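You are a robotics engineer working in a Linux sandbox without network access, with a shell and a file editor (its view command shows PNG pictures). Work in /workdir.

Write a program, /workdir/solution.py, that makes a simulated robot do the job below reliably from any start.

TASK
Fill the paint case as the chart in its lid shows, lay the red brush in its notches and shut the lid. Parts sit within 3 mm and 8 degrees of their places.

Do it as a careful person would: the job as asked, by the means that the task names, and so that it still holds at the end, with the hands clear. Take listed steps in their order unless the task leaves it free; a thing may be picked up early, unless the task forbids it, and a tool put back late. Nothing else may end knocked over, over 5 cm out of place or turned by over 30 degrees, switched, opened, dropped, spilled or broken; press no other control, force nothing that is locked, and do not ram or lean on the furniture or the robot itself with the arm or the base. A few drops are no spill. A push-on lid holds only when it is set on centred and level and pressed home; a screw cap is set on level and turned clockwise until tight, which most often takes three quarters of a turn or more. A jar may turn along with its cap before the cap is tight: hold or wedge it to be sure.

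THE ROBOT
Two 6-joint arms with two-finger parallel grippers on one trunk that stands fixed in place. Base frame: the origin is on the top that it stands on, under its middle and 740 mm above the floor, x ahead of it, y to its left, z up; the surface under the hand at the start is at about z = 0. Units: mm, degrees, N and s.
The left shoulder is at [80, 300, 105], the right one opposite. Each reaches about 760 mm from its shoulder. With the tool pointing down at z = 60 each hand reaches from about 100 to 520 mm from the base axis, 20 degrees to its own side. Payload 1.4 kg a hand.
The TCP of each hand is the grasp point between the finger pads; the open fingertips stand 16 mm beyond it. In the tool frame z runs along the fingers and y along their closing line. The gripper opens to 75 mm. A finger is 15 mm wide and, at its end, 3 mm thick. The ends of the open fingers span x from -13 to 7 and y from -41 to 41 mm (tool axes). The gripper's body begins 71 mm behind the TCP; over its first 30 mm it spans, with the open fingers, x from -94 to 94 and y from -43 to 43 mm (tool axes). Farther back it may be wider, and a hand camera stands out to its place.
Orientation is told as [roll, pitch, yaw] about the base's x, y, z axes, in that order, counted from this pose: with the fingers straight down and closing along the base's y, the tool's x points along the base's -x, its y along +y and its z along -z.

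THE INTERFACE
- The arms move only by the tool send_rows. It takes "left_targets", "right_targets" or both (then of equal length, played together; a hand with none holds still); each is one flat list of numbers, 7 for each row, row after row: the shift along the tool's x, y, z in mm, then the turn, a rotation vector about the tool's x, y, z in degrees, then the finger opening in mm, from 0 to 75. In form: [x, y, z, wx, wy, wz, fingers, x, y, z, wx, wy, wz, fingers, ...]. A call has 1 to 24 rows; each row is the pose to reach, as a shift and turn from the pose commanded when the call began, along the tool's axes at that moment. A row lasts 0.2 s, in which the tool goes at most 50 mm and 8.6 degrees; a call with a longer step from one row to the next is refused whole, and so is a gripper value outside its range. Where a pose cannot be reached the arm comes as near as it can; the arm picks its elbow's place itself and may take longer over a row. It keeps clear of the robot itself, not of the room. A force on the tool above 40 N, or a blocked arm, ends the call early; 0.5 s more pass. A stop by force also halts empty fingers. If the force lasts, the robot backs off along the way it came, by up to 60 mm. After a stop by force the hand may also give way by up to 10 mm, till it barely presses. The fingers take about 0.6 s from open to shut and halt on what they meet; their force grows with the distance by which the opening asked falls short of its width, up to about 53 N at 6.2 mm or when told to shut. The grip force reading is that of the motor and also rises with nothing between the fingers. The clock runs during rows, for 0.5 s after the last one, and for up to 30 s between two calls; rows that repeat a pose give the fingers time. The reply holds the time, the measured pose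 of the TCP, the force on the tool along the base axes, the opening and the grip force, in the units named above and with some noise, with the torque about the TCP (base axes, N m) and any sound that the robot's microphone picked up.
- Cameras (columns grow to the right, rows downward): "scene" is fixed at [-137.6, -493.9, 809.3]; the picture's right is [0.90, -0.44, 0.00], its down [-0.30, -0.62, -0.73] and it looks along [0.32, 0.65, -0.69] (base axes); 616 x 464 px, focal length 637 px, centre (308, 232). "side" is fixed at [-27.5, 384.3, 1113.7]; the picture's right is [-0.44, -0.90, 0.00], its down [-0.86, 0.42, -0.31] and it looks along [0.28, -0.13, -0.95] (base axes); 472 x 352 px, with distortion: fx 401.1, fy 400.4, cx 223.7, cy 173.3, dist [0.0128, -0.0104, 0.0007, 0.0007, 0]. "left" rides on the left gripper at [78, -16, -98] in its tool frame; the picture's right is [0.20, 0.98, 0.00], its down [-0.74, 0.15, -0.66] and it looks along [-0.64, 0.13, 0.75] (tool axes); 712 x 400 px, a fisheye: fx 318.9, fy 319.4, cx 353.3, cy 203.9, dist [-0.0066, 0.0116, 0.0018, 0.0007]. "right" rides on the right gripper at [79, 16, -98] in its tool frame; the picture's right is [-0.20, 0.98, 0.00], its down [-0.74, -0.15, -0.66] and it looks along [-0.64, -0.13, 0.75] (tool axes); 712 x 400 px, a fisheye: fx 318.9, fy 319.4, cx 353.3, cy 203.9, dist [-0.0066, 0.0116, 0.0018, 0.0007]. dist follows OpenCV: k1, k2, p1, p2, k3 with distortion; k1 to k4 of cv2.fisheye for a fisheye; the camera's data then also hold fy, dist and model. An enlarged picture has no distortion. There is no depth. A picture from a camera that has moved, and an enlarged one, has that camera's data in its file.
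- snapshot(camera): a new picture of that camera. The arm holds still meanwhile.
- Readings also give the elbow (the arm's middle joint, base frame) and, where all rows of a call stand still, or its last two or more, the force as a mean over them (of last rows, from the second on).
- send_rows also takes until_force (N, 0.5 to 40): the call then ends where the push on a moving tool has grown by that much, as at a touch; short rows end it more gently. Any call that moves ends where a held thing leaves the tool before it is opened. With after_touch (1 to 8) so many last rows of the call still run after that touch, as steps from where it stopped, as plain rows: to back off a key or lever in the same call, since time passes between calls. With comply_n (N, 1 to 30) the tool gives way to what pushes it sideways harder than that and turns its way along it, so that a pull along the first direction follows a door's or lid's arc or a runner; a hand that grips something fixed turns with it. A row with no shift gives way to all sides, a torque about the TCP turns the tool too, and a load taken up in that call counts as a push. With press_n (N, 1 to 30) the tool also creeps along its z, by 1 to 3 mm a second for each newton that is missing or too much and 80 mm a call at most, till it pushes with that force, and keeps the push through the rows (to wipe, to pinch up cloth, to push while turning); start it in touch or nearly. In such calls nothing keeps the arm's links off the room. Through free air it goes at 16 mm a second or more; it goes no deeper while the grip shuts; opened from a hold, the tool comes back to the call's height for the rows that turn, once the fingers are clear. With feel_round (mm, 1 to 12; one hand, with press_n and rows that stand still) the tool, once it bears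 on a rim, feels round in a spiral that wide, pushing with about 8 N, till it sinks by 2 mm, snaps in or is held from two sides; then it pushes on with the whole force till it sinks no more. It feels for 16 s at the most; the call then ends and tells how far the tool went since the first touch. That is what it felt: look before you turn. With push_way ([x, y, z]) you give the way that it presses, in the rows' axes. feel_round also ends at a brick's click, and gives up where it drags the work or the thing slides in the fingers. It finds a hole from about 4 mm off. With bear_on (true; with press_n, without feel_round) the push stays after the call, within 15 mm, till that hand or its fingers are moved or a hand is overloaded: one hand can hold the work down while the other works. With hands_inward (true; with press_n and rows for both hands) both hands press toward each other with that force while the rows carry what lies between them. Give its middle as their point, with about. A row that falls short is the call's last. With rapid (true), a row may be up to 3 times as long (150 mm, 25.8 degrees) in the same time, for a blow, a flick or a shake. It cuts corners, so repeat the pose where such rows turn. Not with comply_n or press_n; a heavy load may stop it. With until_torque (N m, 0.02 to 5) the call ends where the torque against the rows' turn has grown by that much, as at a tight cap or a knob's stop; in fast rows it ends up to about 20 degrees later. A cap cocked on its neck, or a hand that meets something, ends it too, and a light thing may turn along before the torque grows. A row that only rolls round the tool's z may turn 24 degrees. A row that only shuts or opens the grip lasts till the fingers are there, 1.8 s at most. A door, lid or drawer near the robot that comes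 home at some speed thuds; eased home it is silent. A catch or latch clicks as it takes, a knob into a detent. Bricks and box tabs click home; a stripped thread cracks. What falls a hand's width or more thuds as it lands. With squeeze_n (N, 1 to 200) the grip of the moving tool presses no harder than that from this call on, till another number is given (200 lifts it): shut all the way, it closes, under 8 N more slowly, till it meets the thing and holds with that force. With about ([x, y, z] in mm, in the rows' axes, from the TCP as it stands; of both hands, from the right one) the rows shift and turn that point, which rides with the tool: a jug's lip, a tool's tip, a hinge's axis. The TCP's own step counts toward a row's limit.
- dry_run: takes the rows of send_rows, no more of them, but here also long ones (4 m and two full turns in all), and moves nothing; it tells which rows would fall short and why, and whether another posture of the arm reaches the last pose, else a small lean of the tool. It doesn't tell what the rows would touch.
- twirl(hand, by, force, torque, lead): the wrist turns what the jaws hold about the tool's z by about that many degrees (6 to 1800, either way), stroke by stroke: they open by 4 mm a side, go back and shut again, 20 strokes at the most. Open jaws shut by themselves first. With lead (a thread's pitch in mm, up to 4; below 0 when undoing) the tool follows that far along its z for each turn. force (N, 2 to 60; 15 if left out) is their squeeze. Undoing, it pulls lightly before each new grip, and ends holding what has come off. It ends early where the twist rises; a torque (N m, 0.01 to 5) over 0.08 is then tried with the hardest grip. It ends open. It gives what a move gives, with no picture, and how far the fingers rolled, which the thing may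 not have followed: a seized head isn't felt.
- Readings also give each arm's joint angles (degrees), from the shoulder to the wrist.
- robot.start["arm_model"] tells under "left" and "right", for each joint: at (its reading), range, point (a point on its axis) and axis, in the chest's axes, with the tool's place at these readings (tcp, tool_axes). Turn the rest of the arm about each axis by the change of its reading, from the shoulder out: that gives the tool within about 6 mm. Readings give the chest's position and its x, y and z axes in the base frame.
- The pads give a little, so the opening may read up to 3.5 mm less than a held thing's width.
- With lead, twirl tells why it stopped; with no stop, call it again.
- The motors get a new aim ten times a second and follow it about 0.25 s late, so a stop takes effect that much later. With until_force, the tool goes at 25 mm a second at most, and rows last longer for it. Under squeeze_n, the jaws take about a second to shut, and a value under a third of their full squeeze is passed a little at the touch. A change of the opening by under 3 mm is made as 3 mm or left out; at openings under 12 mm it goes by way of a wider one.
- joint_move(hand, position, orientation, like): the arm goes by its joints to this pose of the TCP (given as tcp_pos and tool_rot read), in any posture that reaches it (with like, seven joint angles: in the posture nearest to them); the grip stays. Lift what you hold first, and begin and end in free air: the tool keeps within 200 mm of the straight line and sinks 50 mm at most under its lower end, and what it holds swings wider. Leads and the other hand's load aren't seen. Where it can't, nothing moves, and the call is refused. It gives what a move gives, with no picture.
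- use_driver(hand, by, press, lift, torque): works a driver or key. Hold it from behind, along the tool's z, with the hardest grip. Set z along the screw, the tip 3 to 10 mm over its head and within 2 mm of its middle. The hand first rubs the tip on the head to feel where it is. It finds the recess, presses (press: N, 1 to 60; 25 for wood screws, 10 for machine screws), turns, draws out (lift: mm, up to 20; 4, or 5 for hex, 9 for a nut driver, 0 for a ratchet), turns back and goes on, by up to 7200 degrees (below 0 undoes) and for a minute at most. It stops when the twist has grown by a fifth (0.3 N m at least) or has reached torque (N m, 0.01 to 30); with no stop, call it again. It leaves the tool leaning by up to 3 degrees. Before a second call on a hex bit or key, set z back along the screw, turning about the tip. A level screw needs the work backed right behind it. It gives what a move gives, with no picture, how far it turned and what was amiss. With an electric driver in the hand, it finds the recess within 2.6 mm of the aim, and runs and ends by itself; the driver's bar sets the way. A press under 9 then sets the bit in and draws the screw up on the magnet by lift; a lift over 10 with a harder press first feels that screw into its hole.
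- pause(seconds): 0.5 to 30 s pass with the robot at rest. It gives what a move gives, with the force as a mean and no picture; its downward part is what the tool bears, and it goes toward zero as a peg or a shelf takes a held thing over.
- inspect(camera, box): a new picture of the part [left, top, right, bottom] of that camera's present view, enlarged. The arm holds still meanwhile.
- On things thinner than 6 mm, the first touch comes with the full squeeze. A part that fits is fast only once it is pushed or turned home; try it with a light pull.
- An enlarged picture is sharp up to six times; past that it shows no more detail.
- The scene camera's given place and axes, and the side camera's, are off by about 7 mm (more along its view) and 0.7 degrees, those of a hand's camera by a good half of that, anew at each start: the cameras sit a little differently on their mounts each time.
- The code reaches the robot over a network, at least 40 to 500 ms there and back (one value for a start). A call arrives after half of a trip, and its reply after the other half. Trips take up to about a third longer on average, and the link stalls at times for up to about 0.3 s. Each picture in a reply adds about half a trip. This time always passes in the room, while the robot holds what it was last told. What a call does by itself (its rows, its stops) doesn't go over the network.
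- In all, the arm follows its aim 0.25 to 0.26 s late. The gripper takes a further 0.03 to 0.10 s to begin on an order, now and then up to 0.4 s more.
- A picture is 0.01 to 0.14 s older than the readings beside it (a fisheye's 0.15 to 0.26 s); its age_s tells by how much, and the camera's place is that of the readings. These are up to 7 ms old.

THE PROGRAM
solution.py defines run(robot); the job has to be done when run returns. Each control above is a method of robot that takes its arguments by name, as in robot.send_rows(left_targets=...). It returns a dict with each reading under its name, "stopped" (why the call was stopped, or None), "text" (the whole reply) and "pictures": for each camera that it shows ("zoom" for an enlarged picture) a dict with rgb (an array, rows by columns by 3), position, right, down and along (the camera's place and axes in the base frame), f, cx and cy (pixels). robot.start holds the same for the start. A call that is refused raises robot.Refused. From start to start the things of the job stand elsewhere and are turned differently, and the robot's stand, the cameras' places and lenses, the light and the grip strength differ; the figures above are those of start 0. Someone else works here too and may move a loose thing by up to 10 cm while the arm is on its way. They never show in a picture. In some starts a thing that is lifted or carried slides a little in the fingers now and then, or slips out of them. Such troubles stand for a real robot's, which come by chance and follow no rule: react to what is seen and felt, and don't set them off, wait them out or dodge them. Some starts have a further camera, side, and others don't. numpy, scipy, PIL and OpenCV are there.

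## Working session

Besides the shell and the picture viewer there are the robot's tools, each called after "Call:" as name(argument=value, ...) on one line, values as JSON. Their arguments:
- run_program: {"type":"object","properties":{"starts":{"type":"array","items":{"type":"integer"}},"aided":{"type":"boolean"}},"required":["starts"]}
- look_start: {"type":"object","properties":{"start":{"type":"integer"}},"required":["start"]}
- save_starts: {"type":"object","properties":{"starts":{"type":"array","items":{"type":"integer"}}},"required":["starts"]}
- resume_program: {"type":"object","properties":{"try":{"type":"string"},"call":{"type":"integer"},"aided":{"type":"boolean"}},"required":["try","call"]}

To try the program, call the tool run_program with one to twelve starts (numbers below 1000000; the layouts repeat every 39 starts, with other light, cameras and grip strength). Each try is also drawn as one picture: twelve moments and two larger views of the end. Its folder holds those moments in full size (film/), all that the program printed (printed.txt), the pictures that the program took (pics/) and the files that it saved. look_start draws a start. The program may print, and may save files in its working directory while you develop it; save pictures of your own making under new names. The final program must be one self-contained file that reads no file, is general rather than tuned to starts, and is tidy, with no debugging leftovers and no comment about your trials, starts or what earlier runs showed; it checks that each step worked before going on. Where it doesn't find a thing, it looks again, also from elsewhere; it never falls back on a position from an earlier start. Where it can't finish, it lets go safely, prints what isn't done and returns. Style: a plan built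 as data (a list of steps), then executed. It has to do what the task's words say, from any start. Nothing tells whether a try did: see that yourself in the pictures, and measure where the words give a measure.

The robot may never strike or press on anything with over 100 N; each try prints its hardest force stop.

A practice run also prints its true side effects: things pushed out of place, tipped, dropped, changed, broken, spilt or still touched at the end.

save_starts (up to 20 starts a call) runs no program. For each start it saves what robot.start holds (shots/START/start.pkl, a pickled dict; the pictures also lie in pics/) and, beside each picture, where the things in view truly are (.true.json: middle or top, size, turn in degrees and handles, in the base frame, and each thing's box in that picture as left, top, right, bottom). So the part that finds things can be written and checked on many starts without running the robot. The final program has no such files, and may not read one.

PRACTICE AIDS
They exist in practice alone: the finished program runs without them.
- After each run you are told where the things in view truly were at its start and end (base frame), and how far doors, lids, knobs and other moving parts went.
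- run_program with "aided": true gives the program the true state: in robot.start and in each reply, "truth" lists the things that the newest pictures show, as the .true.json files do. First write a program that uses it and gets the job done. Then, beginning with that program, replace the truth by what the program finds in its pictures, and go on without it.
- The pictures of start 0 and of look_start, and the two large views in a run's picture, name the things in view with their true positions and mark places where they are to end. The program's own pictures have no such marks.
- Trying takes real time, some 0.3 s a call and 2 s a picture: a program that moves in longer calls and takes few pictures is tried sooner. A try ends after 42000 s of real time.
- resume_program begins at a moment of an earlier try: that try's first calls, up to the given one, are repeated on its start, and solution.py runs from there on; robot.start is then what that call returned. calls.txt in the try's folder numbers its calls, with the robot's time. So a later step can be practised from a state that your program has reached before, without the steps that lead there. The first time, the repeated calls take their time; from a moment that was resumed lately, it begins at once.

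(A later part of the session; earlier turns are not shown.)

```bash
cd /workdir && cat src/30_picture.py src/40_models.py
```

```text
# ---------------------------------------------------------------------------
# Pictures
# ---------------------------------------------------------------------------

TABLE_TINT = np.exp([-0.12, 0.0, -0.22])
GREEN, WOOD, WHITE, RED, NOT_GREEN, NOT_WHITE, NOT_RED = range(7)


def ramp(value, zero, one):
    return np.clip((value - zero) / (one - zero), 0, 1)


def tints(rgb):
    """Greenness and warmth of colours: the sum and the difference of log(G/B) and log(G/R)."""
    r, g, b = np.moveaxis(np.log(rgb + 3), -1, 0)
    return 2 * g - r - b, r - b


def table_gain(rgb, fallback):
    """Channel gains that give the table top its known tint, which takes the camera's colour cast out."""
    pixels = cv2.blur(rgb, (3, 3))[::4, ::4].reshape(-1, 3)
    green, warm = tints(pixels)
    table = (np.abs(green - 0.33) < 0.07) & (np.abs(warm - 0.1) < 0.22) & (pixels[:, 1] > 50)
    if table.mean() < 0.1:
        return fallback
    return (TABLE_TINT / np.median(pixels[table] / pixels[table, 1:2], 0)).astype(np.float32)


class Picture:
    """An image with its lens.

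    pose is the camera's frame (x right, y down, z along the view), good to slack (mm) and skew (radians).
    """

    def __init__(self, data, gain=np.ones(3, np.float32)):
        self.slack, self.skew = 0.0, np.radians(1.0)
        rgb = np.asarray(data["rgb"], np.float32)
        self.gain = table_gain(rgb, gain)
        self.rgb = rgb * self.gain
        self.size = np.array(self.rgb.shape[1::-1])
        self.focal = np.array([data["f"], data.get("fy", data["f"])], float)
        self.centre = np.array([data["cx"], data["cy"]], float) - 0.5
        self.model, self.dist = data.get("model"), data.get("dist")
        axes = np.column_stack([data["right"], data["down"], data["along"]])
        self.pose = frame(Rotation.from_matrix(axes).as_matrix(), data["position"])
        self.hidden = np.zeros(self.rgb.shape[:2], np.uint8)

    @cached_property
    def kinds(self):
        """For each pixel, from 0 to 1: how much it looks like each of the kinds GREEN to NOT_RED."""
        rgb = cv2.GaussianBlur(self.rgb, (0, 0), 0.8)
        green, warm = tints(rgb)
        table = ramp(np.abs(green - 0.34), 0.17, 0.1) * ramp(np.abs(warm - 0.1), 0.36, 0.24)
        wood = ramp(warm, 0.42, 0.6) * ramp(warm, 2.0, 1.6) * ramp(green, -0.35, -0.2) * ramp(green, 0.6, 0.4)
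        white = ramp(np.abs(green), 0.22, 0.14) * ramp(np.abs(warm - 0.12), 0.5, 0.35) * ramp(rgb[..., 1], 50, 75)
        red = ramp(green, -0.4, -0.7) * ramp(warm, 0.5, 0.8)
        return np.stack([table, wood, white, red, 1 - table, 1 - white, 1 - red])

    def project(self, points):
        """Pixels of points given in the camera's frame; points behind it land far outside."""
        depth = points[..., 2:]
        xy = points[..., :2] / np.maximum(depth, 1e-3)
        if self.model == "fisheye":
            r = norm(xy)[..., None] + 1e-9
            a = np.arctan(r)
            xy = xy / r * a * (1 + sum(k * a ** (2 * n + 2) for n, k in enumerate(self.dist)))
            depth = np.where(a < 1.13, depth, -1)
        elif self.model == "radial":
            r = np.minimum(norm(xy)[..., None], 1.0)
            xy = xy * (1 + self.dist[0] * r ** 2 + self.dist[1] * r ** 4)
        return np.where(depth > 1, np.clip(xy * self.focal + self.centre, -2e4, 2e4), -2e4)

    def pixels(self, points):
        return self.project(apply(inv(self.pose), points))

    def rays(self, pixels):
        """Directions in the camera's frame."""
        xy = (np.asarray(pixels, float) - self.centre) / self.focal
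        if self.model == "fisheye":
            r = norm(xy)[..., None] + 1e-9
            a = r
            for _ in range(4):
                a = r / (1 + sum(k * a ** (2 * n + 2) for n, k in enumerate(self.dist)))
            xy = xy / r * np.tan(np.minimum(a, 1.5))
        return np.concatenate([xy, np.ones(xy.shape[:-1] + (1,))], -1)

    def on_plane(self, pixels, z):
        d = self.rays(pixels) @ self.pose[:3, :3].T
        return self.pose[:3, 3] + d * ((z - self.pose[2, 3]) / np.minimum(d[..., 2:], -1e-3))

    def at_height(self, pose, z):
        """The level frame at this height of a thing that looks as if it were at the pose."""
        way = self.pose[:3, 3] - pose[:3, 3]
        return level(shift(*way * (z - pose[2, 3]) / way[2]) @ pose, z)

    def shows(self, pixels, border=2):
        inside = ((pixels >= border) & (pixels < self.size - 1 - border)).all(-1)
        at = np.where(inside[..., None], pixels, 0).astype(int)
        return inside & (self.hidden[at[..., 1], at[..., 0]] == 0)

    def sample(self, pixels, image=None):
        image = self.rgb if image is None else image
        at = np.asarray(pixels, np.float32).reshape(-1, 2)
        padded = np.zeros((len(at) // 1024 * 1024 + 1024, 2), np.float32)
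        padded[:len(at)] = at
        values = cv2.remap(image, padded.reshape(-1, 1024, 2), None, cv2.INTER_LINEAR, borderMode=cv2.BORDER_REPLICATE)
        return values.reshape((-1,) + image.shape[2:])[:len(at)].reshape(np.shape(pixels)[:-1] + image.shape[2:])

    def hide(self, points, grow=0):
        """Mark what a convex body covers as hidden; its points are given in the camera's frame."""
        pixels = self.project(points[points[:, 2] > 12])
        pixels = pixels[(np.abs(pixels) < 1.9e4).all(1)]
        if len(pixels) > 2:
            hull = cv2.convexHull(np.round(pixels).astype(np.int32))
            cv2.fillConvexPoly(self.hidden, hull, 1)
            if grow:
                cv2.polylines(self.hidden, [hull], True, 1, 2 * int(np.ceil(grow)))

    def hide_balls(self, centres, radii):
        """Mark what balls cover as hidden; their centres are given in the base frame."""
        local = apply(inv(self.pose), centres)
        for at, point, radius in zip(self.project(local), local, radii):
            if np.abs(at).max() < 3000 and point[2] > radius:
                size = self.focal[0] * (radius / (norm(point) if self.model == "fisheye" else point[2]) + self.skew)
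                cv2.circle(self.hidden, (int(at[0]), int(at[1])), int(size), 1, -1)

    def sharpness(self, points):
        """Pixels to a millimetre at these points."""
        return self.focal[0] / norm(points - self.pose[:3, 3])

    def doubt(self, points):
        """How far off (mm) a point on the table may be placed by this picture."""
        way = self.pose[:3, 3] - points
        return 3 + self.slack + self.skew * norm(way) ** 2 / np.maximum(way[..., 2], 1)

    def eye(self, pose):
        """The camera's place in the frame of a thing."""
        return (inv(pose) @ self.pose)[..., :3, 3]


# ---------------------------------------------------------------------------
# Rough search: a thing is a set of marks, rows of point, kind, gain if it matches and loss if not
# ---------------------------------------------------------------------------

def marks(points, kind, gain=1.0, loss=1.0):
    points = np.asarray(points, float).reshape(-1, 3)
    return np.hstack([points, np.tile((kind, gain, loss), (len(points), 1))])


def likeness(picture, poses, thing, solids=()):
    """For each pose in the base frame: the marks' score, and the most that those in view could score."""
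    pixels = picture.project(apply(inv(picture.pose) @ poses, thing[:, :3]))
    shown = picture.shows(pixels, 0) & in_sight(thing[:, :3], picture.eye(poses)[..., None, :], solids)
    at = np.where(shown[..., None], pixels + 0.5, 0).astype(int)
    match = picture.kinds[thing[:, 3].astype(int), at[..., 1], at[..., 0]]
    return (shown * (match * (thing[:, 4] + thing[:, 5]) - thing[:, 5])).sum(-1), shown @ thing[:, 4]


def match(picture, poses, thing, solids=(), least=0.5):
    """The share of the best possible score; marks out of view count as misses if less than `least` are in view."""
    score, most = likeness(picture, poses, thing, solids)
    return score / np.maximum(most, least * thing[:, 4].sum())


def moves(reach, step, turn, turn_step):
    """Level shifts and turns that fill a disc and a fan."""
    def both_ways(limit, stride):
        return stride * np.arange(-int(limit / stride), int(limit / stride) + 1)
    x, y, yaw = grid(both_ways(reach, step), both_ways(reach, step), both_ways(turn, turn_step)).T
    return frame(rot(2, yaw), np.column_stack([x, y, 0 * x]))[np.hypot(x, y) <= 1.2 * reach]


def seek(score, guess, stages, keep=1):
    """Search round the guess in ever finer stages of moves; the best poses, best first."""
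    poses = guess.reshape(-1, 4, 4)
    for stage in stages:
        poses = (poses[:, None] @ stage).reshape(-1, 4, 4)
        values = np.concatenate([score(poses[k:k + 2000]) for k in range(0, len(poses), 2000)])
        stride = np.diff(np.unique(np.round(stage[:, 0, 3], 3)), append=np.inf)[0]
        best = []
        while len(best) < keep and values.max() > -np.inf:
            best.append(poses[values.argmax()])
            alike = np.abs(wrap(yaw_of(poses) - yaw_of(best[-1]))) < 25
            values[alike & (norm(poses[:, :2, 3] - best[-1][:2, 3]) < 2.5 * stride)] = -np.inf
        poses = np.array(best)
    return poses


# ---------------------------------------------------------------------------
# Fine fit: a thing is a set of edges, rows of point, direction, outward direction and kind
# ---------------------------------------------------------------------------

ANY_EDGE, WHITE_ENDS, WHITE_BEGINS, WOOD_ENDS, DARK_ENDS, RED_ENDS = range(6)
EDGE_COLOURS = np.array([(0, 0, 0), (0.4, 0, -1.0), (0.25, 0.4, 0.35), (-0.8, 0.8, 0), (0.3, 0.4, 0.3),
                         (-0.45, 0.85, 0)], np.float32)


def edge_points(a, b, outward, step, kind):
    """Rows along a straight edge, short of its ends."""
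    a, b = np.asarray(a, float), np.asarray(b, float)
    count = max(2, int(round(norm(b - a) / step)))
    points = a + np.outer((np.arange(count) + 1.0) / (count + 1), b - a)
    return np.hstack([points, np.tile(np.r_[unit(b - a), outward, kind], (count, 1))])


def outline(low, high, radius, eye, step, kind):
    """Edges along the silhouette of a box with rounded edges."""
    centre, half = np.add(high, low) / 2, np.subtract(high, low) / 2 - radius
    rows = [np.zeros((0, 10))]
    for axis in range(3):
        along, first, second = np.roll(np.eye(3), -axis, 0)
        for u, v in itertools.product((first, -first), (second, -second)):
            middle = centre + (u + v) * half
            if ((eye - middle) @ u > radius) != ((eye - middle) @ v > radius) and half[axis] > step:
                outward = unit(np.cross(along, eye - middle))
                outward *= np.sign(outward @ (u + v))
                middle = middle + radius * outward
                rows.append(edge_points(middle - along * half, middle + along * half, outward, step, kind))
    return np.vstack(rows)


def find_edges(picture, pose, edges, reach):
    """Search across the edges of a thing (pose: thing to camera). Gives pixels, normals and weights."""
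    at = picture.project(apply(pose, edges[:, :3]))
    along = unit(picture.project(apply(pose, edges[:, :3] + 0.3 * edges[:, 3:6])) - at)
    outward = picture.project(apply(pose, edges[:, :3] + 0.3 * edges[:, 6:9])) - at
    normal = along[:, ::-1] * (-1, 1)
    normal *= np.sign((normal * outward).sum(1))[:, None]
    offsets = np.arange(-np.ceil(reach) - 3, np.ceil(reach) + 3.1, 0.5)
    across = at[:, None] + offsets[:, None] * normal[:, None]
    values = sum(picture.sample(across + k * along[:, None]) for k in (-1.5, 0, 1.5)) / 3
    slope = ndimage.gaussian_filter1d(values, 2.0, axis=1, order=1)
    kind = edges[:, 9].astype(int)
    strength = (slope * EDGE_COLOURS[kind][:, None]).sum(2)
    size = norm(slope) / 2
    strength = np.where((kind == ANY_EDGE)[:, None] | (kind == WHITE_BEGINS)[:, None] & (strength > 0), size, strength)
    inner = strength[:, 1:-1]
    peak = (inner >= strength[:, :-2]) & (inner > strength[:, 2:]) & (np.abs(offsets[1:-1]) <= reach + 0.5)
    score = np.where(peak, inner * np.exp(-0.5 * (offsets[1:-1] / reach) ** 2), 0)
    k, rows = score.argmax(1) + 1, np.arange(len(edges))
    left, middle, right = strength[rows, k - 1], strength[rows, k], strength[rows, k + 1]
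    nudge = np.clip(0.5 * (left - right) / np.minimum(left - 2 * middle + right, -1e-6), -1, 1)
    found = at + (offsets[k] + 0.5 * nudge)[:, None] * normal
    weight = ramp(middle / (values.max((1, 2)) + 20), 0.005, 0.015) * (score.max(1) > 0)
    return found, normal, np.where(picture.shows(at, 4), weight * picture.shows(found, 4), np.nan)


@dataclass
class Fit:
    pose: np.ndarray
    found: float = 0.0
    shown: int = 0
    covariance: np.ndarray = None

    @property
    def share(self):
        return self.found / max(self.shown, 1)


def fit_edges(picture, guess, edges_from, reaches, spread, prior=None):
    """Move a thing (base frame) till its edges lie on the picture's, held to the prior within the spread."""
    pose = inv(picture.pose) @ guess
    prior = pose if prior is None else inv(picture.pose) @ prior
    stiffness = np.diag(1 / np.square(spread))
    probes = from_vector(np.eye(6) * 0.01)
    for reach in reaches:
        edges = edges_from(inv(pose)[:3, 3])
        found, normal, weight = find_edges(picture, pose, edges, reach)
        shown = ~np.isnan(weight)
        points, found, normal, weight = edges[shown, :3], found[shown], normal[shown], weight[shown]
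        scale = max(0.7, reach / 2.5)

        def misses(p):
            return ((picture.project(apply(p, points)) - found) * normal).sum(-1)

        for _ in range(3):
            miss = misses(pose)
            slopes = (misses(pose @ probes) - miss).T / 0.01
            w = weight / (1 + (miss / scale) ** 2) ** 2 / scale ** 2
            information = slopes.T @ (slopes * w[:, None]) + stiffness
            pull = slopes.T @ (w * miss) + stiffness @ to_vector(inv(prior) @ pose)
            pose = pose @ from_vector(-np.linalg.solve(information, pull))
    return Fit(picture.pose @ pose, weight @ (np.abs(misses(pose)) < 1.2), len(points), np.linalg.inv(information))


# ---------------------------------------------------------------------------
# How the things look
# ---------------------------------------------------------------------------

HERE = np.eye(4)
FOUR_WAYS = np.array([(1.0, 0, 0), (-1, 0, 0), (0, 1, 0), (0, -1, 0)])
PAN_MARKS = np.vstack([
    marks(grid((0,), (-9, 0, 9), (15.2,)), NOT_GREEN), marks(loop(10, 16, 15.1, 7), NOT_GREEN, 1.0, 1.5),
    marks([loop(12.1, 18.1, z, 10) for z in (3, 10)], WHITE, 0.7, 0.4),
    marks([loop(16, 22, z, 12) for z in (0, 15)], GREEN, 0.4, 0.4)])
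PAN_SOLID = [pan_block(HERE)]
BLOB_CORE = marks(grid((-6, 0, 6), (-6, 0, 6), (15,)), NOT_GREEN)
BLOB_RING = marks(apply(frame(rot(2, np.arange(0, 360, 30))), [(34, 0, 7)]), GREEN, 1.0, 0.0)
BRUSH_MARKS = np.vstack([
    marks(line((-73, 0, 0), (FERRULE[0] - 3, 0, 0), 5), RED),
    marks(grid((-65, -55, 15, 25), (-3.2, 3.2), (0,)), RED, 0.3, 0.0),
    marks(grid(np.linspace(-70, 60, 10), (-11, 11), (0,)), NOT_RED, 0.2, 1.0),
    marks(grid((-92, -84, 37, 44, 51), (0,), (0,)), NOT_RED, 0.4, 1.0),
    marks(grid((38, 46, 54, 68), (0,), (0,)), NOT_GREEN, 0.7, 0.7),
    marks(grid((35, 47, 55), (0,), (0,)), WHITE, 0.7, 0.0), marks(grid((-100, -92, -84), (0,), (0,)), NOT_WHITE, 0.3, 0.5),
    marks(grid((-90, -70, 70, 90), (-22, 22), (0,)), GREEN, 0.3, 0.0)])


def paint_edges(eye, step):
    x, y = PAINT_HALF
    return outline((-x, -y, PAINT_Z[0]), (x, y, PAINT_Z[1]), 0.0, eye, step, WHITE_BEGINS)


def pan_edges(eye, painted=True):
    """The outline of a pan and of its paint; if that is as white as the pan, the near edges of its top instead."""
    half = np.r_[PAN[:2] / 2, 0]
    rows = [outline(-half, half + (0, 0, PAINT_Z[0]), PAN_ROUND, eye, 1.5, ANY_EDGE)]
    if eye[2] > PAN[2] and painted:
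        rows.append(paint_edges(eye, 1.5))
    for outward in FOUR_WAYS if eye[2] > PAN[2] and not painted else []:
        if (eye - outward * half) @ outward > 0:
            middle, along = outward * half + (0, 0, PAINT_Z[0] - PAN_ROUND), np.cross(outward, (0, 0, 1)) * (half - 1)
            rows.append(edge_points(middle - along, middle + along, outward, 1.5, ANY_EDGE))
    return np.vstack(rows)


def turned_outline(xs, radii, eye, kind):
    """Edges along the silhouette of a body that is round about its x."""
    toward, slopes = unit(eye * (0, 1, 1)), np.gradient(radii, xs)
    cosines = (radii + slopes * (eye[0] - xs)) / (eye @ toward)
    xs, radii, slopes, cosines = (values[np.abs(cosines) < 1, None] for values in (xs, radii, slopes, cosines))
    rows = []
    for side in (1, -1):
        radial = cosines * toward + side * np.sqrt(1 - cosines ** 2) * np.cross((1, 0, 0), toward)
        points, outward = xs * (1, 0, 0) + radii * radial, unit(radial - slopes * (1, 0, 0))
        rows.append(np.hstack([points, unit(np.cross(outward, eye - points)), outward, np.full_like(xs, kind)]))
    return np.vstack(rows)


def brush_edges(eye):
    """The outlines of the red handle with its round end and of the bristles, and the ferrule's two rims."""
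    cap = np.radians(np.arange(-88, 0, 5))
    shaft = np.arange(BRUSH_END - BRUSH_HALF, FERRULE[0], 6)
    rows = [turned_outline(np.r_[shaft[0] + BRUSH_END * np.sin(cap), shaft],
                           (BRUSH_RADIUS - 0.3) * np.r_[np.cos(cap), np.ones(len(shaft))], eye, RED_ENDS),
            turned_outline(np.linspace(68, 76, 8), np.linspace(4.0, 1.2, 8), eye, ANY_EDGE)]
    for x, kind in zip(FERRULE, (RED_ENDS, WHITE_ENDS)):
        radial = rot(0, np.linspace(-45, 45, 12)) @ unit(eye * (0, 1, 1))
        rows.append(np.hstack([(x, 0, 0) + BRUSH_RADIUS * radial, np.cross((1, 0, 0), radial),
                               np.tile((1, 0, 0, kind), (len(radial), 1))]))
    return np.vstack(rows)


def seated_blocks(filled, pad):
    return [pan_block(SEATS[k], pad) for k in filled]


def well_edges(x, y):
    """The upper edges of a well's four walls."""
    half = np.r_[WELL_HALF, 0]
    rows = []
    for inward in FOUR_WAYS:
        middle, along = (x, y, TRAY_Z) - inward * half, np.cross(inward, (0, 0, 1)) * half
        rows.append(edge_points(middle - along, middle + along, inward, 4, WHITE_ENDS))
    return np.vstack(rows)


WELL_EDGES = [well_edges(*well) for well in WELLS]


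def case_edges(filled, lid, eye):
    """The edges of the white tray and the case's outline, as far as the eye sees them."""
    rows = []
    for k in set(range(len(WELLS))) - set(filled):
        top, foot = WELL_EDGES[k].copy(), WELL_EDGES[k].copy()
        top[:, 2] -= 0.15 * (((eye - top[:, :3]) * top[:, 6:9]).sum(1) > 0)
        foot[:, 2] = FLOOR_Z
        mouth = foot[:, :3] + (eye - foot[:, :3]) * (TRAY_Z - FLOOR_Z) / (eye[2] - FLOOR_Z)
        rows += [top, foot[(np.abs(mouth[:, :2] - WELLS[k]) < np.subtract(WELL_HALF, 0.8)).all(1)]]
    side, front, back = TRAY
    rows += [edge_points((s * side, front, TRAY_Z), (s * side, back, TRAY_Z), (s, 0, 0), 4, WHITE_ENDS) for s in (-1, 1)]
    rows.append(edge_points((-side, back, TRAY_Z), (side, back, TRAY_Z), (0, 1, 0), 4, WHITE_ENDS))
    heights = (TRAY_Z, FLOOR_Z) if front - eye[1] > 0.15 * eye[2] else (TRAY_Z,)
    rows += [edge_points((-side, front, z), (side, front, z), (0, -1, 0), 4 * len(heights), WHITE_ENDS) for z in heights]
    rim = outline((-CASE_HALF[0], -CASE_HALF[1], TRAY_Z - 11), (*CASE_HALF, TRAY_Z + 0.5), 1.0, eye, 8, WOOD_ENDS)
    edges = np.vstack(rows + [rim[rim[:, 1] < CASE_HALF[1] - 5]])
    covers = seated_blocks(filled, 1.5) + [Box(b.pose, b.half, 1.5) for b in notch_blocks(HERE)]
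    rows = [edges[in_sight(edges[:, :3], eye, covers)]]
    for seat in SEATS[list(filled), :3, 3]:
        rows.append(paint_edges(eye - seat, 7) + np.r_[seat, np.zeros(7)])
    edges = np.vstack(rows)
    return edges[in_sight(edges[:, :3], eye, lid_blocks(HERE, lid))]


def finger_edges(opening):
    """The outline of the open fingers' ends as the hand's camera sees it."""
    rows = []
    for s in (1, -1):
        inner = s * opening / 2
        rows += [edge_points((6.8, inner + s * 2.0, 15), (6.8, inner + s * 7.4, -12), (1, s, 0), 1.5, DARK_ENDS),
                 edge_points((-5.3, inner, 15), (-26.5, inner, -11.5), (-1, -s, 0), 2, DARK_ENDS),
                 edge_points((4, inner, 15.5), (-5, inner, 15.2), (0, -s, 0), 1, DARK_ENDS),
                 edge_points((6.8, inner + s * 1.1, 14.7), (6.8, inner + s * 2.1, 14.7), (1, 0, 1), 0.2, DARK_ENDS)]
    return np.vstack(rows)


CASE_SOLID = [block(HERE, (-CASE_HALF[0], -CASE_HALF[1], 0), (*CASE_HALF, TRAY_Z - 1))]


def tray_marks(filled):
    """Marks on the tray, in its wells and on the wood round it, and on the table outside."""
    side, front, back = TRAY
    bars = [(35.0 * k + 1.5 * np.sign(k) * (abs(k) == 3), y, TRAY_Z) for k in range(-3, 4) for y in (-24, -4, 32, 52)]
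    bands = grid(np.linspace(-105, 105, 13), (-36.5, 14, 67), (TRAY_Z,))
    wells = [(x + dx, y + dy, TRAY_Z - 1) for k, (x, y) in enumerate(WELLS) if k not in filled
             for dx, dy in grid((-6, 6), (-11, 11))]
    paints = [np.r_[WELLS[k], FLOOR_Z + PAN[2] + 1.1] + at for k in filled for at in grid((-8, 8), (-14, 14), (0,))]
    channel = grid((-100, -75, -55, -20, 0, 20, 55, 75, 100), (-52, -66), (TRAY_Z - 1,))
    outside = loop(CASE_HALF[0] + 16, CASE_HALF[1] + 16, 0, 25)
    return np.vstack([marks(bars, WHITE), marks(bands, WHITE), marks(wells, WOOD), marks(paints, NOT_WHITE, 0.7, 0.3),
                      marks(channel, WOOD),
                      marks(loop(side + 3.5, back + 3.5, TRAY_Z, 25), WOOD),
                      marks(outside[outside[:, 1] < CASE_HALF[1]], GREEN, 0.4, 0.8)])


def shut_edges(eye):
    return outline((-CASE_HALF[0], -CASE_HALF[1], 0), (*CASE_HALF, HINGE[2] + LID_OUTER), 1.0, eye, 4, WOOD_ENDS)


SHUT_MARKS = np.vstack([marks(grid(np.linspace(-116, 116, 14), np.linspace(-74, 74, 9), (HINGE[2] + LID_OUTER + 1,)), WOOD),
                        marks(loop(CASE_HALF[0] + 7, CASE_HALF[1] + 7, HINGE[2] + LID_OUTER, 10), GREEN, 1.0, 0.3)])
```

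```bash
cd /workdir && cat src/45_table.py src/47_find.py src/50_arm.py
```

```text
# ---------------------------------------------------------------------------
# The table top
# ---------------------------------------------------------------------------

def disc(radius):
    return cv2.getStructuringElement(cv2.MORPH_ELLIPSE, (2 * int(round(radius)) + 1,) * 2)


class Table:
    """A map of where the top was seen bare. As an obstacle, it is every wide patch that was not.

    Beyond the top's outline those are walls; within it, the leaflet, which leans back from its long front edge.
    """

    STEP = 5.0
    XS, YS = np.arange(-450, 950, STEP), np.arange(-950, 950, STEP)
    CELLS = grid(XS, YS, (0,)).reshape(len(XS), len(YS), 3)
    TALL, WIDE, LEAN = 275.0, 150.0, 0.44
    top = np.inf

    def __init__(self):
        self.bare = np.zeros(self.CELLS.shape[:2], bool)
        self.unseen = np.ones(self.bare.shape)
        self.lean = np.zeros(3)
        self.to_tall = self.to_wall = self.to_edge = np.zeros(self.bare.shape)

    def add(self, picture, blockers):
        """Note the bare table that a picture shows, and where it shows something else."""
        green = cv2.morphologyEx(np.uint8(picture.kinds[GREEN] > 0.5), cv2.MORPH_CLOSE, disc(2))
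        sure = cv2.erode(green, disc(0.7 * picture.skew * picture.focal[0]))
        pixels = picture.pixels(self.CELLS)
        shown = picture.shows(pixels) & (picture.doubt(self.CELLS) < 40)
        cells, pixels = self.CELLS[shown], pixels[shown]
        bare = np.zeros(self.bare.shape, np.uint8)
        bare[shown] = picture.sample(pixels, sure)
        self.bare |= cv2.erode(bare, disc(picture.slack / self.STEP)) > 0
        plain = ramp(picture.sharpness(cells), 0.35, 0.7) * in_sight(cells, picture.pose[:3, 3], blockers)
        self.unseen[shown] *= 1 - plain * np.where(picture.sample(pixels, green) > 0, 0.98, 0.65)

    def under(self, boxes, margin):
        mask = np.zeros(self.bare.shape, np.uint8)
        for box in boxes:
            corners = (box.corners()[:, 1::-1] - (self.YS[0], self.XS[0])) / self.STEP
            cv2.fillConvexPoly(mask, cv2.convexHull(np.round(corners).astype(np.int32)), 1)
        return cv2.dilate(mask, disc(margin / self.STEP)) > 0

    def update(self, known):
        """Work the distances out anew; known are boxes that account for what is not bare."""
        _, labels, stats, _ = cv2.connectedComponentsWithStats(np.uint8(self.bare))
        low = self.bare & (stats[labels, cv2.CC_STAT_AREA] * self.STEP ** 2 > 4000) | self.under(known, 15)
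        table = cv2.fillConvexPoly(np.zeros(low.shape, np.uint8), cv2.convexHull(cv2.findNonZero(np.uint8(low))), 1)
        room = np.maximum.accumulate(table[::-1])[::-1]
        doubtful = np.uint8(~low & (room == table))
        wide = cv2.morphologyEx(doubtful, cv2.MORPH_OPEN, disc(self.WIDE / 2 / self.STEP))
        tall = doubtful & cv2.dilate(wide, disc(0.22 * self.WIDE / self.STEP))
        self.to_tall, self.to_wall, self.to_edge = self._signed(1 - tall), self._signed(room), self._signed(table)
        foot = (self.to_tall < 0) & (self.to_tall > -8) & (self.to_edge > 15) & (self.unseen < 0.6)
        self.lean = self.LEAN * self._across(self.CELLS[foot])

    def _across(self, cells):
        """The way, from the robot, across a long straight row of these cells; zero if there is none."""
        ways = rot(2, np.arange(-58, 59, 2)) @ (1.0, 0, 0)
        counts = [np.convolve(np.histogram(cells @ way, np.arange(0, 1000, 5))[0], np.ones(3)).max() for way in ways]
        return ways[np.argmax(np.convolve(counts, np.ones(5), "same"))] * (max(counts) * self.STEP > 270)

    def _signed(self, free):
        inside, outside = (cv2.distanceTransform(mask, cv2.DIST_L2, 5) for mask in (free, 1 - free))
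        return self.STEP * (inside - outside)

    def at(self, values, points):
        index = (points[..., :2] - (self.XS[0], self.YS[0])) / self.STEP + 0.5
        index = np.clip(index, 0, np.subtract(values.shape, 1)).astype(int)
        return values[index[..., 0], index[..., 1]]

    def distance(self, points):
        foot = points - self.lean * np.clip(points[..., 2:], 0, self.TALL)
        beside = np.maximum(self.at(self.to_tall, points), 0.9 * self.at(self.to_tall, foot))
        above = points[..., 2] - self.TALL
        tall = np.where((beside > 0) & (above > 0), np.hypot(beside, above), np.maximum(beside, above))
        return np.minimum(tall, self.at(self.to_wall, points))


# ---------------------------------------------------------------------------
# Finding things in a picture
# ---------------------------------------------------------------------------

NEAR_STAGES = [moves(15, 3, 4, 2), moves(2, 1, 1, 1)]
FINE_STAGES = [moves(4, 4, 3, 3), moves(3, 1, 2, 1)]
ON_TABLE = (9, 9, 4, 3, 3, 6)
TABLE_SHADE, RIM_SHADE, PAINT_SHEEN, PAPER = 0.72, 1.0, 0.06, (1.02, 0.92, 0.86)
CLOSE = 3.2


def reaches(picture, pose, slack):
    """Ever shorter search lengths (pixels) for a thing whose guess may be slack mm off."""
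    first = max(3.0, slack * picture.sharpness(pose[:3, 3]))
    return (*np.geomspace(first, 2, 2 + int(2.2 * np.log(first / 2))), 2)


def level_frames(points, yaws=(0,)):
    return frame(rot(2, np.asarray(yaws, float))[None], np.asarray(points)[:, None]).reshape(-1, 4, 4)


def peaks(poses, values, least, apart, most):
    """The best poses that score at least so much and lie well apart."""
    values, best = values.copy(), []
    while len(best) < most and len(values) and values.max() >= least:
        best.append(poses[values.argmax()])
        values[norm(poses[:, :2, 3] - best[-1][:2, 3]) < apart] = -np.inf
    return best


def scored(score, poses):
    return np.concatenate([score(poses[k:k + 3000]) for k in range(0, len(poses), 3000)] + [[]])


def fit_case(picture, guess, filled, lid, slack=3.0):
    """The case's fit near a guess, or None if the picture does not bear it out."""
    fit = fit_edges(picture, guess, lambda eye: case_edges(filled, lid, eye), reaches(picture, guess, slack), [9] * 6)
    if fit.share < 0.62 or fit.found < 70 or tilt_of(fit.pose) > 9 or abs(fit.pose[2, 3]) > 30:
        return None
    thing, solids = tray_marks(filled), CASE_SOLID + lid_blocks(HERE, lid) + seated_blocks(filled, 1.0)
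    thing = thing[(thing[:, 3] != WOOD) | (unit(picture.eye(fit.pose) - thing[:, :3])[:, 2] > 0.5)]
    return fit if match(picture, fit.pose[None], thing, solids, 0.15)[0] > 0.45 else None


def find_case(picture, guesses, stages, filled, lid):
    """Search for the case from a set of level guesses."""
    thing, solids = tray_marks(filled), CASE_SOLID + lid_blocks(HERE, lid)[:1]
    thing = thing[in_sight(thing[:, :3], picture.eye(guesses[len(guesses) // 2]), seated_blocks(filled, 0.5))]

    def score(poses):
        return likeness(picture, poses, thing, solids)[0]

    if len(guesses) > 300:
        guesses = guesses[np.argsort(scored(lambda poses: likeness(picture, poses, thing[::5])[0], guesses))[-300:]]
    starts = [*seek(score, guesses, stages, 4), *guesses[:len(guesses) == 1]]
    fits = [fit_case(picture, pose, filled, lid, 5.0) for pose in starts]
    return max(filter(None, fits), key=lambda fit: fit.found * fit.share, default=None)


def fit_pan(picture, guess, slack=3.0, spread=ON_TABLE):
    """A pan's fit near a guess, or None. White paint shows no edge, so it is also tried without."""
    for painted, least in ((True, 0.62), (False, 0.7)):
        fit = fit_edges(picture, guess, partial(pan_edges, painted=painted), reaches(picture, guess, slack), spread)
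        if fit.share > least and fit.found > 22:
            return fit
    return None


def find_pans(picture, places):
    """Fits of the pans that stand upright on the table at any of these places."""
    def score(poses):
        return match(picture, poses, PAN_MARKS, PAN_SOLID)

    places = places[picture.shows(picture.pixels(places), 0) & (picture.sharpness(places) > 0.42)]
    poses = level_frames(places)
    poses = poses[scored(lambda some: match(picture, some, BLOB_CORE), poses) > 0.5]
    poses = poses[scored(lambda some: match(picture, some, BLOB_RING), poses) > 0.45]
    poses = level_frames(poses[:, :3, 3], range(0, 180, 20))
    fits = []
    for pose in peaks(poses, scored(score, poses), 0.42, 26, 24):
        pose = seek(score, pose, [moves(3, 1.5, 12, 4)])[0]
        in_view = picture.shows(picture.pixels(apply(pose, loop(12, 18, PAN[2], 4)))).mean() > 0.7
        fit = fit_pan(picture, pose, 4.0) if in_view and score(pose[None])[0] > 0.52 else None
        if fit and score(fit.pose[None])[0] > 0.55:
            fits.append(fit)
    return fits


def find_lodged_pan(picture, case, seat):
    """The frame, in the case's, of a pan in or on the rim of a well, or None."""
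    def edges(guess, painted):
        def above_tray(eye):
            rows = pan_edges(eye, painted)
            return rows[apply(guess, rows[:, :3])[:, 2] > TRAY_Z + 3]
        return above_tray

    leans = [(0, 0, 0, 0, 0, 0), (0, 0, 5, 0, 0, 0)] + [v for s in (1, -1) for v in (
        (0, 0, 2.5, 8 * s, 0, 0), (0, 0, 2.5, 0, 12 * s, 0))]
    for painted in (True, False):
        fits = [fit_edges(picture, case @ guess, edges(guess, painted), reaches(picture, case @ guess, 1.5),
                          (2, 2, 2, 3, 3, 3)) for guess in seat @ from_vector(leans)]
        best = max(fits, key=lambda fit: fit.share + 0.08 * (fit is fits[0]))
        if best.share > 0.6 and best.found > 15:
            return inv(case) @ best.pose
    return None


def sits(pan, seat):
    off = inv(seat) @ pan
    return norm(off[:2, 3]) < 2.6 and off[2, 3] < 1.8 and tilt_of(off) < 5


def fit_brush(picture, guess, slack=4.0, height_spread=2.0):
    spread = (9, 9, height_spread, 0.1, height_spread / 2, 6)
    fit = fit_edges(picture, guess, brush_edges, np.repeat(reaches(picture, guess, slack), 2), spread)
    return fit if fit.share > 0.58 and fit.found > 20 else None


def find_brush(picture, height):
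    """The fit of a brush that lies level at about this height, or None."""
    def score(poses):
        return match(picture, poses, BRUSH_MARKS, least=0.8)

    places = picture.on_plane(np.argwhere((picture.kinds[RED] > 0.7) & (picture.hidden == 0))[:, ::-1], height)
    places = np.unique(np.round(places[picture.sharpness(places) > 0.42] / (5, 5, 0.5)) * (5, 5, 0.5), axis=0)
    poses, fits = level_frames(places, range(0, 360, 6)) @ shift((BRUSH_HALF - FERRULE[0]) / 2), []
    for pose in peaks(poses, scored(score, poses), 0.45, 60, 2):
        for guess in (pose, pose @ flat(FERRULE[0] - BRUSH_HALF, 0, 180)):
            fit = fit_brush(picture, seek(score, guess, [moves(5, 1, 4, 1)])[0])
            fits += [(score(fit.pose[None])[0] + fit.share, fit)] if fit else []
    rating, fit = max(fits, key=lambda rated: rated[0], default=(0, None))
    return fit if rating > 1.35 else None


def find_shut_case(picture, guess):
    """The fit of the case with its lid down, or None."""
    guess = seek(lambda poses: likeness(picture, poses, SHUT_MARKS)[0], guess, [moves(40, 4, 9, 3), moves(3, 1, 2, 1)])[0]
    fit = fit_edges(picture, guess, shut_edges, reaches(picture, guess, 6), (9, 9, 2, 1, 1, 5))
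    covered = match(picture, fit.pose[None], SHUT_MARKS[SHUT_MARKS[:, 3] == WOOD], least=0.3)[0] > 0.7
    return fit if covered and fit.share > 0.65 and fit.found > 30 and tilt_of(fit.pose) < 3 else None


def colour_at(picture, points, least=0.5):
    """The median colour at those of the points that the picture shows, if enough of them."""
    pixels = picture.pixels(points)
    shown = picture.shows(pixels)
    return np.median(picture.sample(pixels[shown]), 0) if shown.mean() >= least else None


def pan_colour(picture, pose):
    """The paint's colour as it would be on white paper, judged by the pan's white rim or else by the table round it."""
    paint = colour_at(picture, apply(pose, grid(np.linspace(-6, 6, 5), np.linspace(-11, 11, 7), (PAN[2],))))
    if picture.sharpness(pose[:3, 3]) > CLOSE:
        rim = picture.pixels(apply(pose, loop(11.2, 17.2, PAINT_Z[0], 1)))
        rim = picture.sample(rim[picture.shows(rim)])
        return None if paint is None or len(rim) < 40 else paint / np.percentile(rim[:, 1], 70) * RIM_SHADE - PAINT_SHEEN
    pixels = picture.pixels(apply(level(pose), np.vstack([loop(12 + d, 18 + d, 0, 5) for d in (10, 18)])))
    pixels = pixels[picture.shows(pixels) & (picture.sample(pixels, picture.kinds[GREEN]) > 0.7)]
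    if paint is None or len(pixels) < 8:
        return None
    return paint / np.percentile(picture.sample(pixels)[:, 1], 65) * TABLE_SHADE - PAINT_SHEEN


def swatch_colour(picture, case, k):
    """A swatch's colour against that of the paper beside it."""
    swatch = lid_frame(case, LID_OPEN) @ shift(*SWATCHES[k])
    if unit(picture.eye(swatch))[2] > -0.4:
        return None
    ink = colour_at(picture, apply(swatch, grid(np.linspace(-7, 7, 5), np.linspace(-11, 11, 7), (0,))), 0.7)
    paper = colour_at(picture, apply(swatch, grid((-17.5, 17.5), np.linspace(-12, 12, 7), (0,))))
    if ink is None or paper is None or abs(tints(paper)[0]) > 0.2 or paper[1] < 50:
        return None
    return ink / paper * PAPER


# ---------------------------------------------------------------------------
# Driving one arm
# ---------------------------------------------------------------------------

class Setback(Exception):
    """A step did not go as planned; it may be tried again after a fresh look."""


class Moved(Setback):
    """Something is not where it was, and the plan for it has to be made anew."""

    def __init__(self, what):
        super().__init__(f"{what} was not where it had been")


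class Awkward(Setback):
    """A part is held in a way that does not serve, and has to be put down and taken anew."""


RIGHT_MOUNT = from_vector([78.5, 16.2, -97.8, -29.5, -36.28, 96.85])
MOUNT = {"right": RIGHT_MOUNT, "left": np.diag([1, -1, 1, 1.0]) @ RIGHT_MOUNT @ np.diag([-1, 1, 1, 1.0])}
OPEN = 75.0


def finger_hulls(opening):
    """Convex pieces of the gripper, in the tool frame."""
    hulls = [np.array([(x, s * (opening / 2 + y), z) for z, front, back, thick in pair
                       for x in (front, back) for y in (0, thick)])
             for s in (1, -1) for pair in zip(FINGER, FINGER[1:])]
    return hulls + [grid((-96, 15), (-62, 62), (-56, -75))]


def offset_by(side, tools, offsets):
    return links_of(side, joints_of(side, tools) + offsets)[3]


class Reckoning:
    """A Kalman filter for both arms' joint offsets and for the case's x, y and yaw, which tie the two together."""

    SLOTS = {"left": slice(0, 6), "right": slice(6, 12)}
    SPREAD = np.r_[np.tile((2.0, 1.3, 1.3, 2.3, 2.0, 2.0), 2), 0, 0, 0]
    DRIFT, UNKNOWN = np.r_[np.zeros(12), 0.7, 0.7, 0.2], np.r_[np.zeros(12), 300, 300, 60]
    NOISE = np.array([1.8, 1.8, 0.7, 0.25, 0.25, 0.3])

    def __init__(self):
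        self.state, self.covariance = np.zeros(15), np.diag(self.SPREAD ** 2 + self.UNKNOWN ** 2)
        self.sighted = set()

    @property
    def case(self):
        return flat(*self.state[12:])

    def learn(self, side, read, in_tool, fit_covariance, is_case):
        """Take in a thing that lies flat on the table, as a hand at the reading saw it."""
        slot, rows = self.SLOTS[side], slice(0, 6) if is_case else slice(2, 5)
        seen = offset_by(side, read, self.state[slot]) @ in_tool

        def faults(state):
            meant = frame(rot(2, state[..., 14]), state[..., 12:] * (1, 1, 0)) if is_case else level(seen)
            return to_vector(inv(meant) @ offset_by(side, read, state[..., slot]) @ in_tool)[..., rows]

        def update(state, covariance, limit):
            fault = faults(state)
            slopes = (faults(state + 0.1 * np.eye(15)) - fault).T / 0.1
            spread = slopes @ covariance @ slopes.T + (9 * fit_covariance + np.diag(self.NOISE ** 2))[rows, rows]
            if fault @ np.linalg.solve(spread, fault) > limit:
                return False
            gain = covariance @ slopes.T @ np.linalg.inv(spread)
            self.state, self.covariance = state - gain @ fault, covariance - gain @ slopes @ covariance
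            return True

        wander = self.DRIFT.copy()
        wander[slot] = 0.05 * self.SPREAD[slot]
        covariance = self.covariance + np.diag(wander ** 2)
        if not is_case:
            update(self.state, covariance, 60)
        elif not (self.sighted and update(self.state, covariance, 30)):
            # The case has been moved, perhaps a while ago, so what it has taught is doubted again.
            self.sighted.clear()
            update(np.r_[self.state[:12], seen[:2, 3], yaw_of(seen)],
                   covariance + np.diag((0.3 * self.SPREAD) ** 2 + self.UNKNOWN ** 2), 60)
        self.sighted |= {side} if is_case else set()


class Arm:
    """Poses given to and taken from an arm are true ones: the readings, corrected by learned joint offsets."""

    def __init__(self, robot, side, reckoning):
        self.robot, self.side, self.reckoning = robot, side, reckoning
        self.gain, self.mount, self.mount_known = np.ones(3, np.float32), MOUNT[side], False
        self.take_readings(robot.start)
        self.sent, self.opening = self.read, min(self.width, OPEN)
        self.load, self.at_lid, self.spoilt = None, None, []
        self.lens = self.adopt(robot.start["pictures"][side])

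    def take_readings(self, reply):
        roll, pitch, yaw = reply[self.side + "_tool_rot"]
        self.read = frame(rot(2, yaw) @ rot(1, pitch) @ rot(0, roll) @ TOOL_DOWN, reply[self.side + "_tcp_pos"])
        self.width = reply[self.side + "_width"]

    @property
    def offsets(self):
        return self.reckoning.state[Reckoning.SLOTS[self.side]]

    @property
    def tool(self):
        return offset_by(self.side, self.read, self.offsets)

    @property
    def aim(self):
        return offset_by(self.side, self.sent, self.offsets)

    def shadow(self):
        """The strip of table under the arm."""
        base = arm_base(self.side)
        x, y = self.tool[:2, 3] - base[:2]
        return block(flat(*base[:2], np.degrees(np.arctan2(y, x))), (-90, -70, 0), (np.hypot(x, y), 70, 1))

    def hide_load(self, picture, pad):
        picture.hide(apply(inv(self.mount), self.load.part.block(self.load.held, pad).corners()), 1)

    def load_balls(self):
        return None if self.load is None else self.load.balls()

    def balls(self, tool=None):
        return arm_balls(self.side, joints_of(self.side, self.tool if tool is None else tool), self.width,
                         self.load_balls())

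    def move(self, tools=None, opening=None, pace=1.0, rest=1, **options):
        """Pass through the tool frames; pace 1 is 10 mm or 2 degrees a row. opening may be given for each frame."""
        opening = np.clip(self.opening if opening is None else opening, 0, OPEN)
        rows, openings = [self.sent], np.atleast_1d(opening)
        if tools is not None:
            corners = np.concatenate([[self.sent], offset_by(self.side, np.reshape(tools, (-1, 4, 4)), -self.offsets)])
            legs = to_vector(inv(corners[:-1]) @ corners[1:])
            times = np.r_[0, np.cumsum(np.maximum(norm(legs[:, :3]) / 10, norm(legs[:, 3:]) / 2) / pace + 1e-6)]
            places = np.interp(np.linspace(0, times[-1], int(times[-1]) + 2)[1:], times, np.arange(len(times)))
            leg = np.minimum(places.astype(int), len(legs) - 1)
            rows = list(corners[leg] @ from_vector(legs[leg] * (places - leg)[:, None]))
            openings = np.interp(places, np.arange(1, len(times)), np.broadcast_to(opening, len(legs)))
        self.play(rows + rows[-1:] * rest, np.r_[openings, [openings[-1]] * rest], **options)

    def play(self, rows, openings, **options):
        """Send poses, in the arm's own reckoning, one to a row."""
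        for first in range(0, len(rows), 24):
            part, self.opening = np.array(rows[first:first + 24]), openings[first:first + 24][-1]
            targets = np.column_stack([to_vector(inv(self.sent) @ part), openings[first:first + 24]])
            reply = self.robot.send_rows(**{self.side + "_targets": targets.ravel().tolist()}, **options)
            self.take_readings(reply)
            astray = norm(self.read[:3, 3] - part[-1, :3, 3]) > 25
            self.sent = self.read if reply["stopped"] or astray else part[-1]
            if reply["stopped"] or astray:
                raise Setback(reply["stopped"] or f"the {self.side} arm fell short of its aim")
            if self.load and self.width < self.load.width - 4:
                raise Setback(f"the {self.load.part.NAME} left the {self.side} hand")

    def settle(self, tool, way=(0, 0, -6.0)):
        """Arrive along the way with every joint turning, so that play and friction are taken up alike each time."""
        end = joints_of(self.side, tool)
        lead = joints_of(self.side, shift(*np.negative(way)) @ tool) - end
        lead = np.where(np.abs(lead) < 0.02, 1, np.sign(lead)) * np.maximum(np.abs(lead), (0.8, 0.6, 0.6, 1.1, 1.1, 1.1))
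        start = links_of(self.side, end + lead)[3]
        count = int(max(norm(start[:3, 3] - self.aim[:3, 3]) / 15, norm(to_vector(inv(self.aim) @ start)[3:]) / 4)) + 1
        tools = [*between(self.aim, start, np.arange(1, count + 1) / count),
                 *links_of(self.side, end + np.outer((1, 0.65, 0.3, 0, 0), lead))[3]]
        self.play(list(offset_by(self.side, np.array(tools), -self.offsets)), np.full(len(tools), self.opening))

    def follow(self, tools, openings, stride):
        """Go along tool frames, so many at a time, making up for how far the arm has sagged or trailed so far."""
        for first in range(0, len(tools), stride):
            lag = np.clip(self.aim[:3, 3] - self.tool[:3, 3], -12, 12)
            self.move(shift(*lag) @ np.array(tools[first:first + stride]), openings[first:first + stride], pace=0.7)

    def lower(self, point, height, up):
        """Sink, by the readings, till a point in the tool's frame is down at a height along up."""
        for _ in range(3):
            left = apply(self.tool, point) @ up - height
            if left < 0.7:
                break
            self.move(shift(*-min(left, 8.0) * up) @ self.aim, pace=0.3)

    def look(self, at=None, half_width=200):
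        """An enlarged picture from the hand's camera round a point, with the fingers marked as hidden."""
        self.lens.pose = self.tool @ self.mount
        middle = self.lens.centre if at is None else self.lens.pixels(np.array([at]))[0]
        half = np.minimum(half_width, self.lens.size / 2)
        middle = np.clip(middle, half, self.lens.size - half)
        box = np.round(np.r_[middle - half, middle + half]).astype(int).tolist()
        return self.adopt(self.robot.inspect(camera=self.side, box=box)["pictures"]["zoom"])

    def glance(self):
        return self.adopt(self.robot.snapshot(camera=self.side)["pictures"][self.side])

    def adopt(self, data):
        picture = Picture(data, self.gain)
        self.gain = picture.gain
        if not self.mount_known:
            self.find_mount(picture)
        self.place(picture)
        for hull in finger_hulls(self.width):
            picture.hide(apply(inv(self.mount), hull), picture.focal[0] * (0.002 if self.mount_known else 0.04))
        return picture

    def place(self, picture):
        """Give a picture the camera's present pose, and how far that may be off."""
        picture.pose, slot = self.tool @ self.mount, Reckoning.SLOTS[self.side]
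        nudged = offset_by(self.side, self.read, self.offsets + 0.1 * np.eye(6)) @ self.mount
        slopes = to_vector(inv(picture.pose) @ nudged).T / 0.1
        spread = np.sqrt(np.diag(slopes @ self.reckoning.covariance[slot, slot] @ slopes.T))
        picture.slack, picture.skew = 0.6 * norm(spread[:3]), np.radians(0.8 + 0.35 * norm(spread[3:]))

    def find_mount(self, picture):
        """Find where the camera really sits on the hand from how it sees the open fingers."""
        if self.width < 55:
            return
        picture.pose = MOUNT[self.side]
        reaches = np.array((14, 9, 6, 4, 3, 2, 2)) * max(1, picture.focal[0] / 450)
        fits = [fit_edges(picture, shift(*picture.pose[:3, :3] @ seed), lambda eye: finger_edges(self.width), reaches,
                          (4, 4, 4, 0.4, 0.4, 0.4), HERE) for seed in grid((-3, 3), (0,), (-5, 5))]
        best = max(fits, key=lambda fit: fit.found)
        if best.share > 0.78 and best.shown > 60:
            self.mount, self.mount_known = inv(best.pose) @ picture.pose, True

    def learn(self, picture, fit, is_case):
        """Refine the joint offsets from a thing that lies flat on the table; moves picture and fit along."""
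        in_tool = inv(self.tool) @ fit.pose
        self.reckoning.learn(self.side, self.read, in_tool, fit.covariance, is_case)
        self.place(picture)
        fit.pose = self.tool @ in_tool
```

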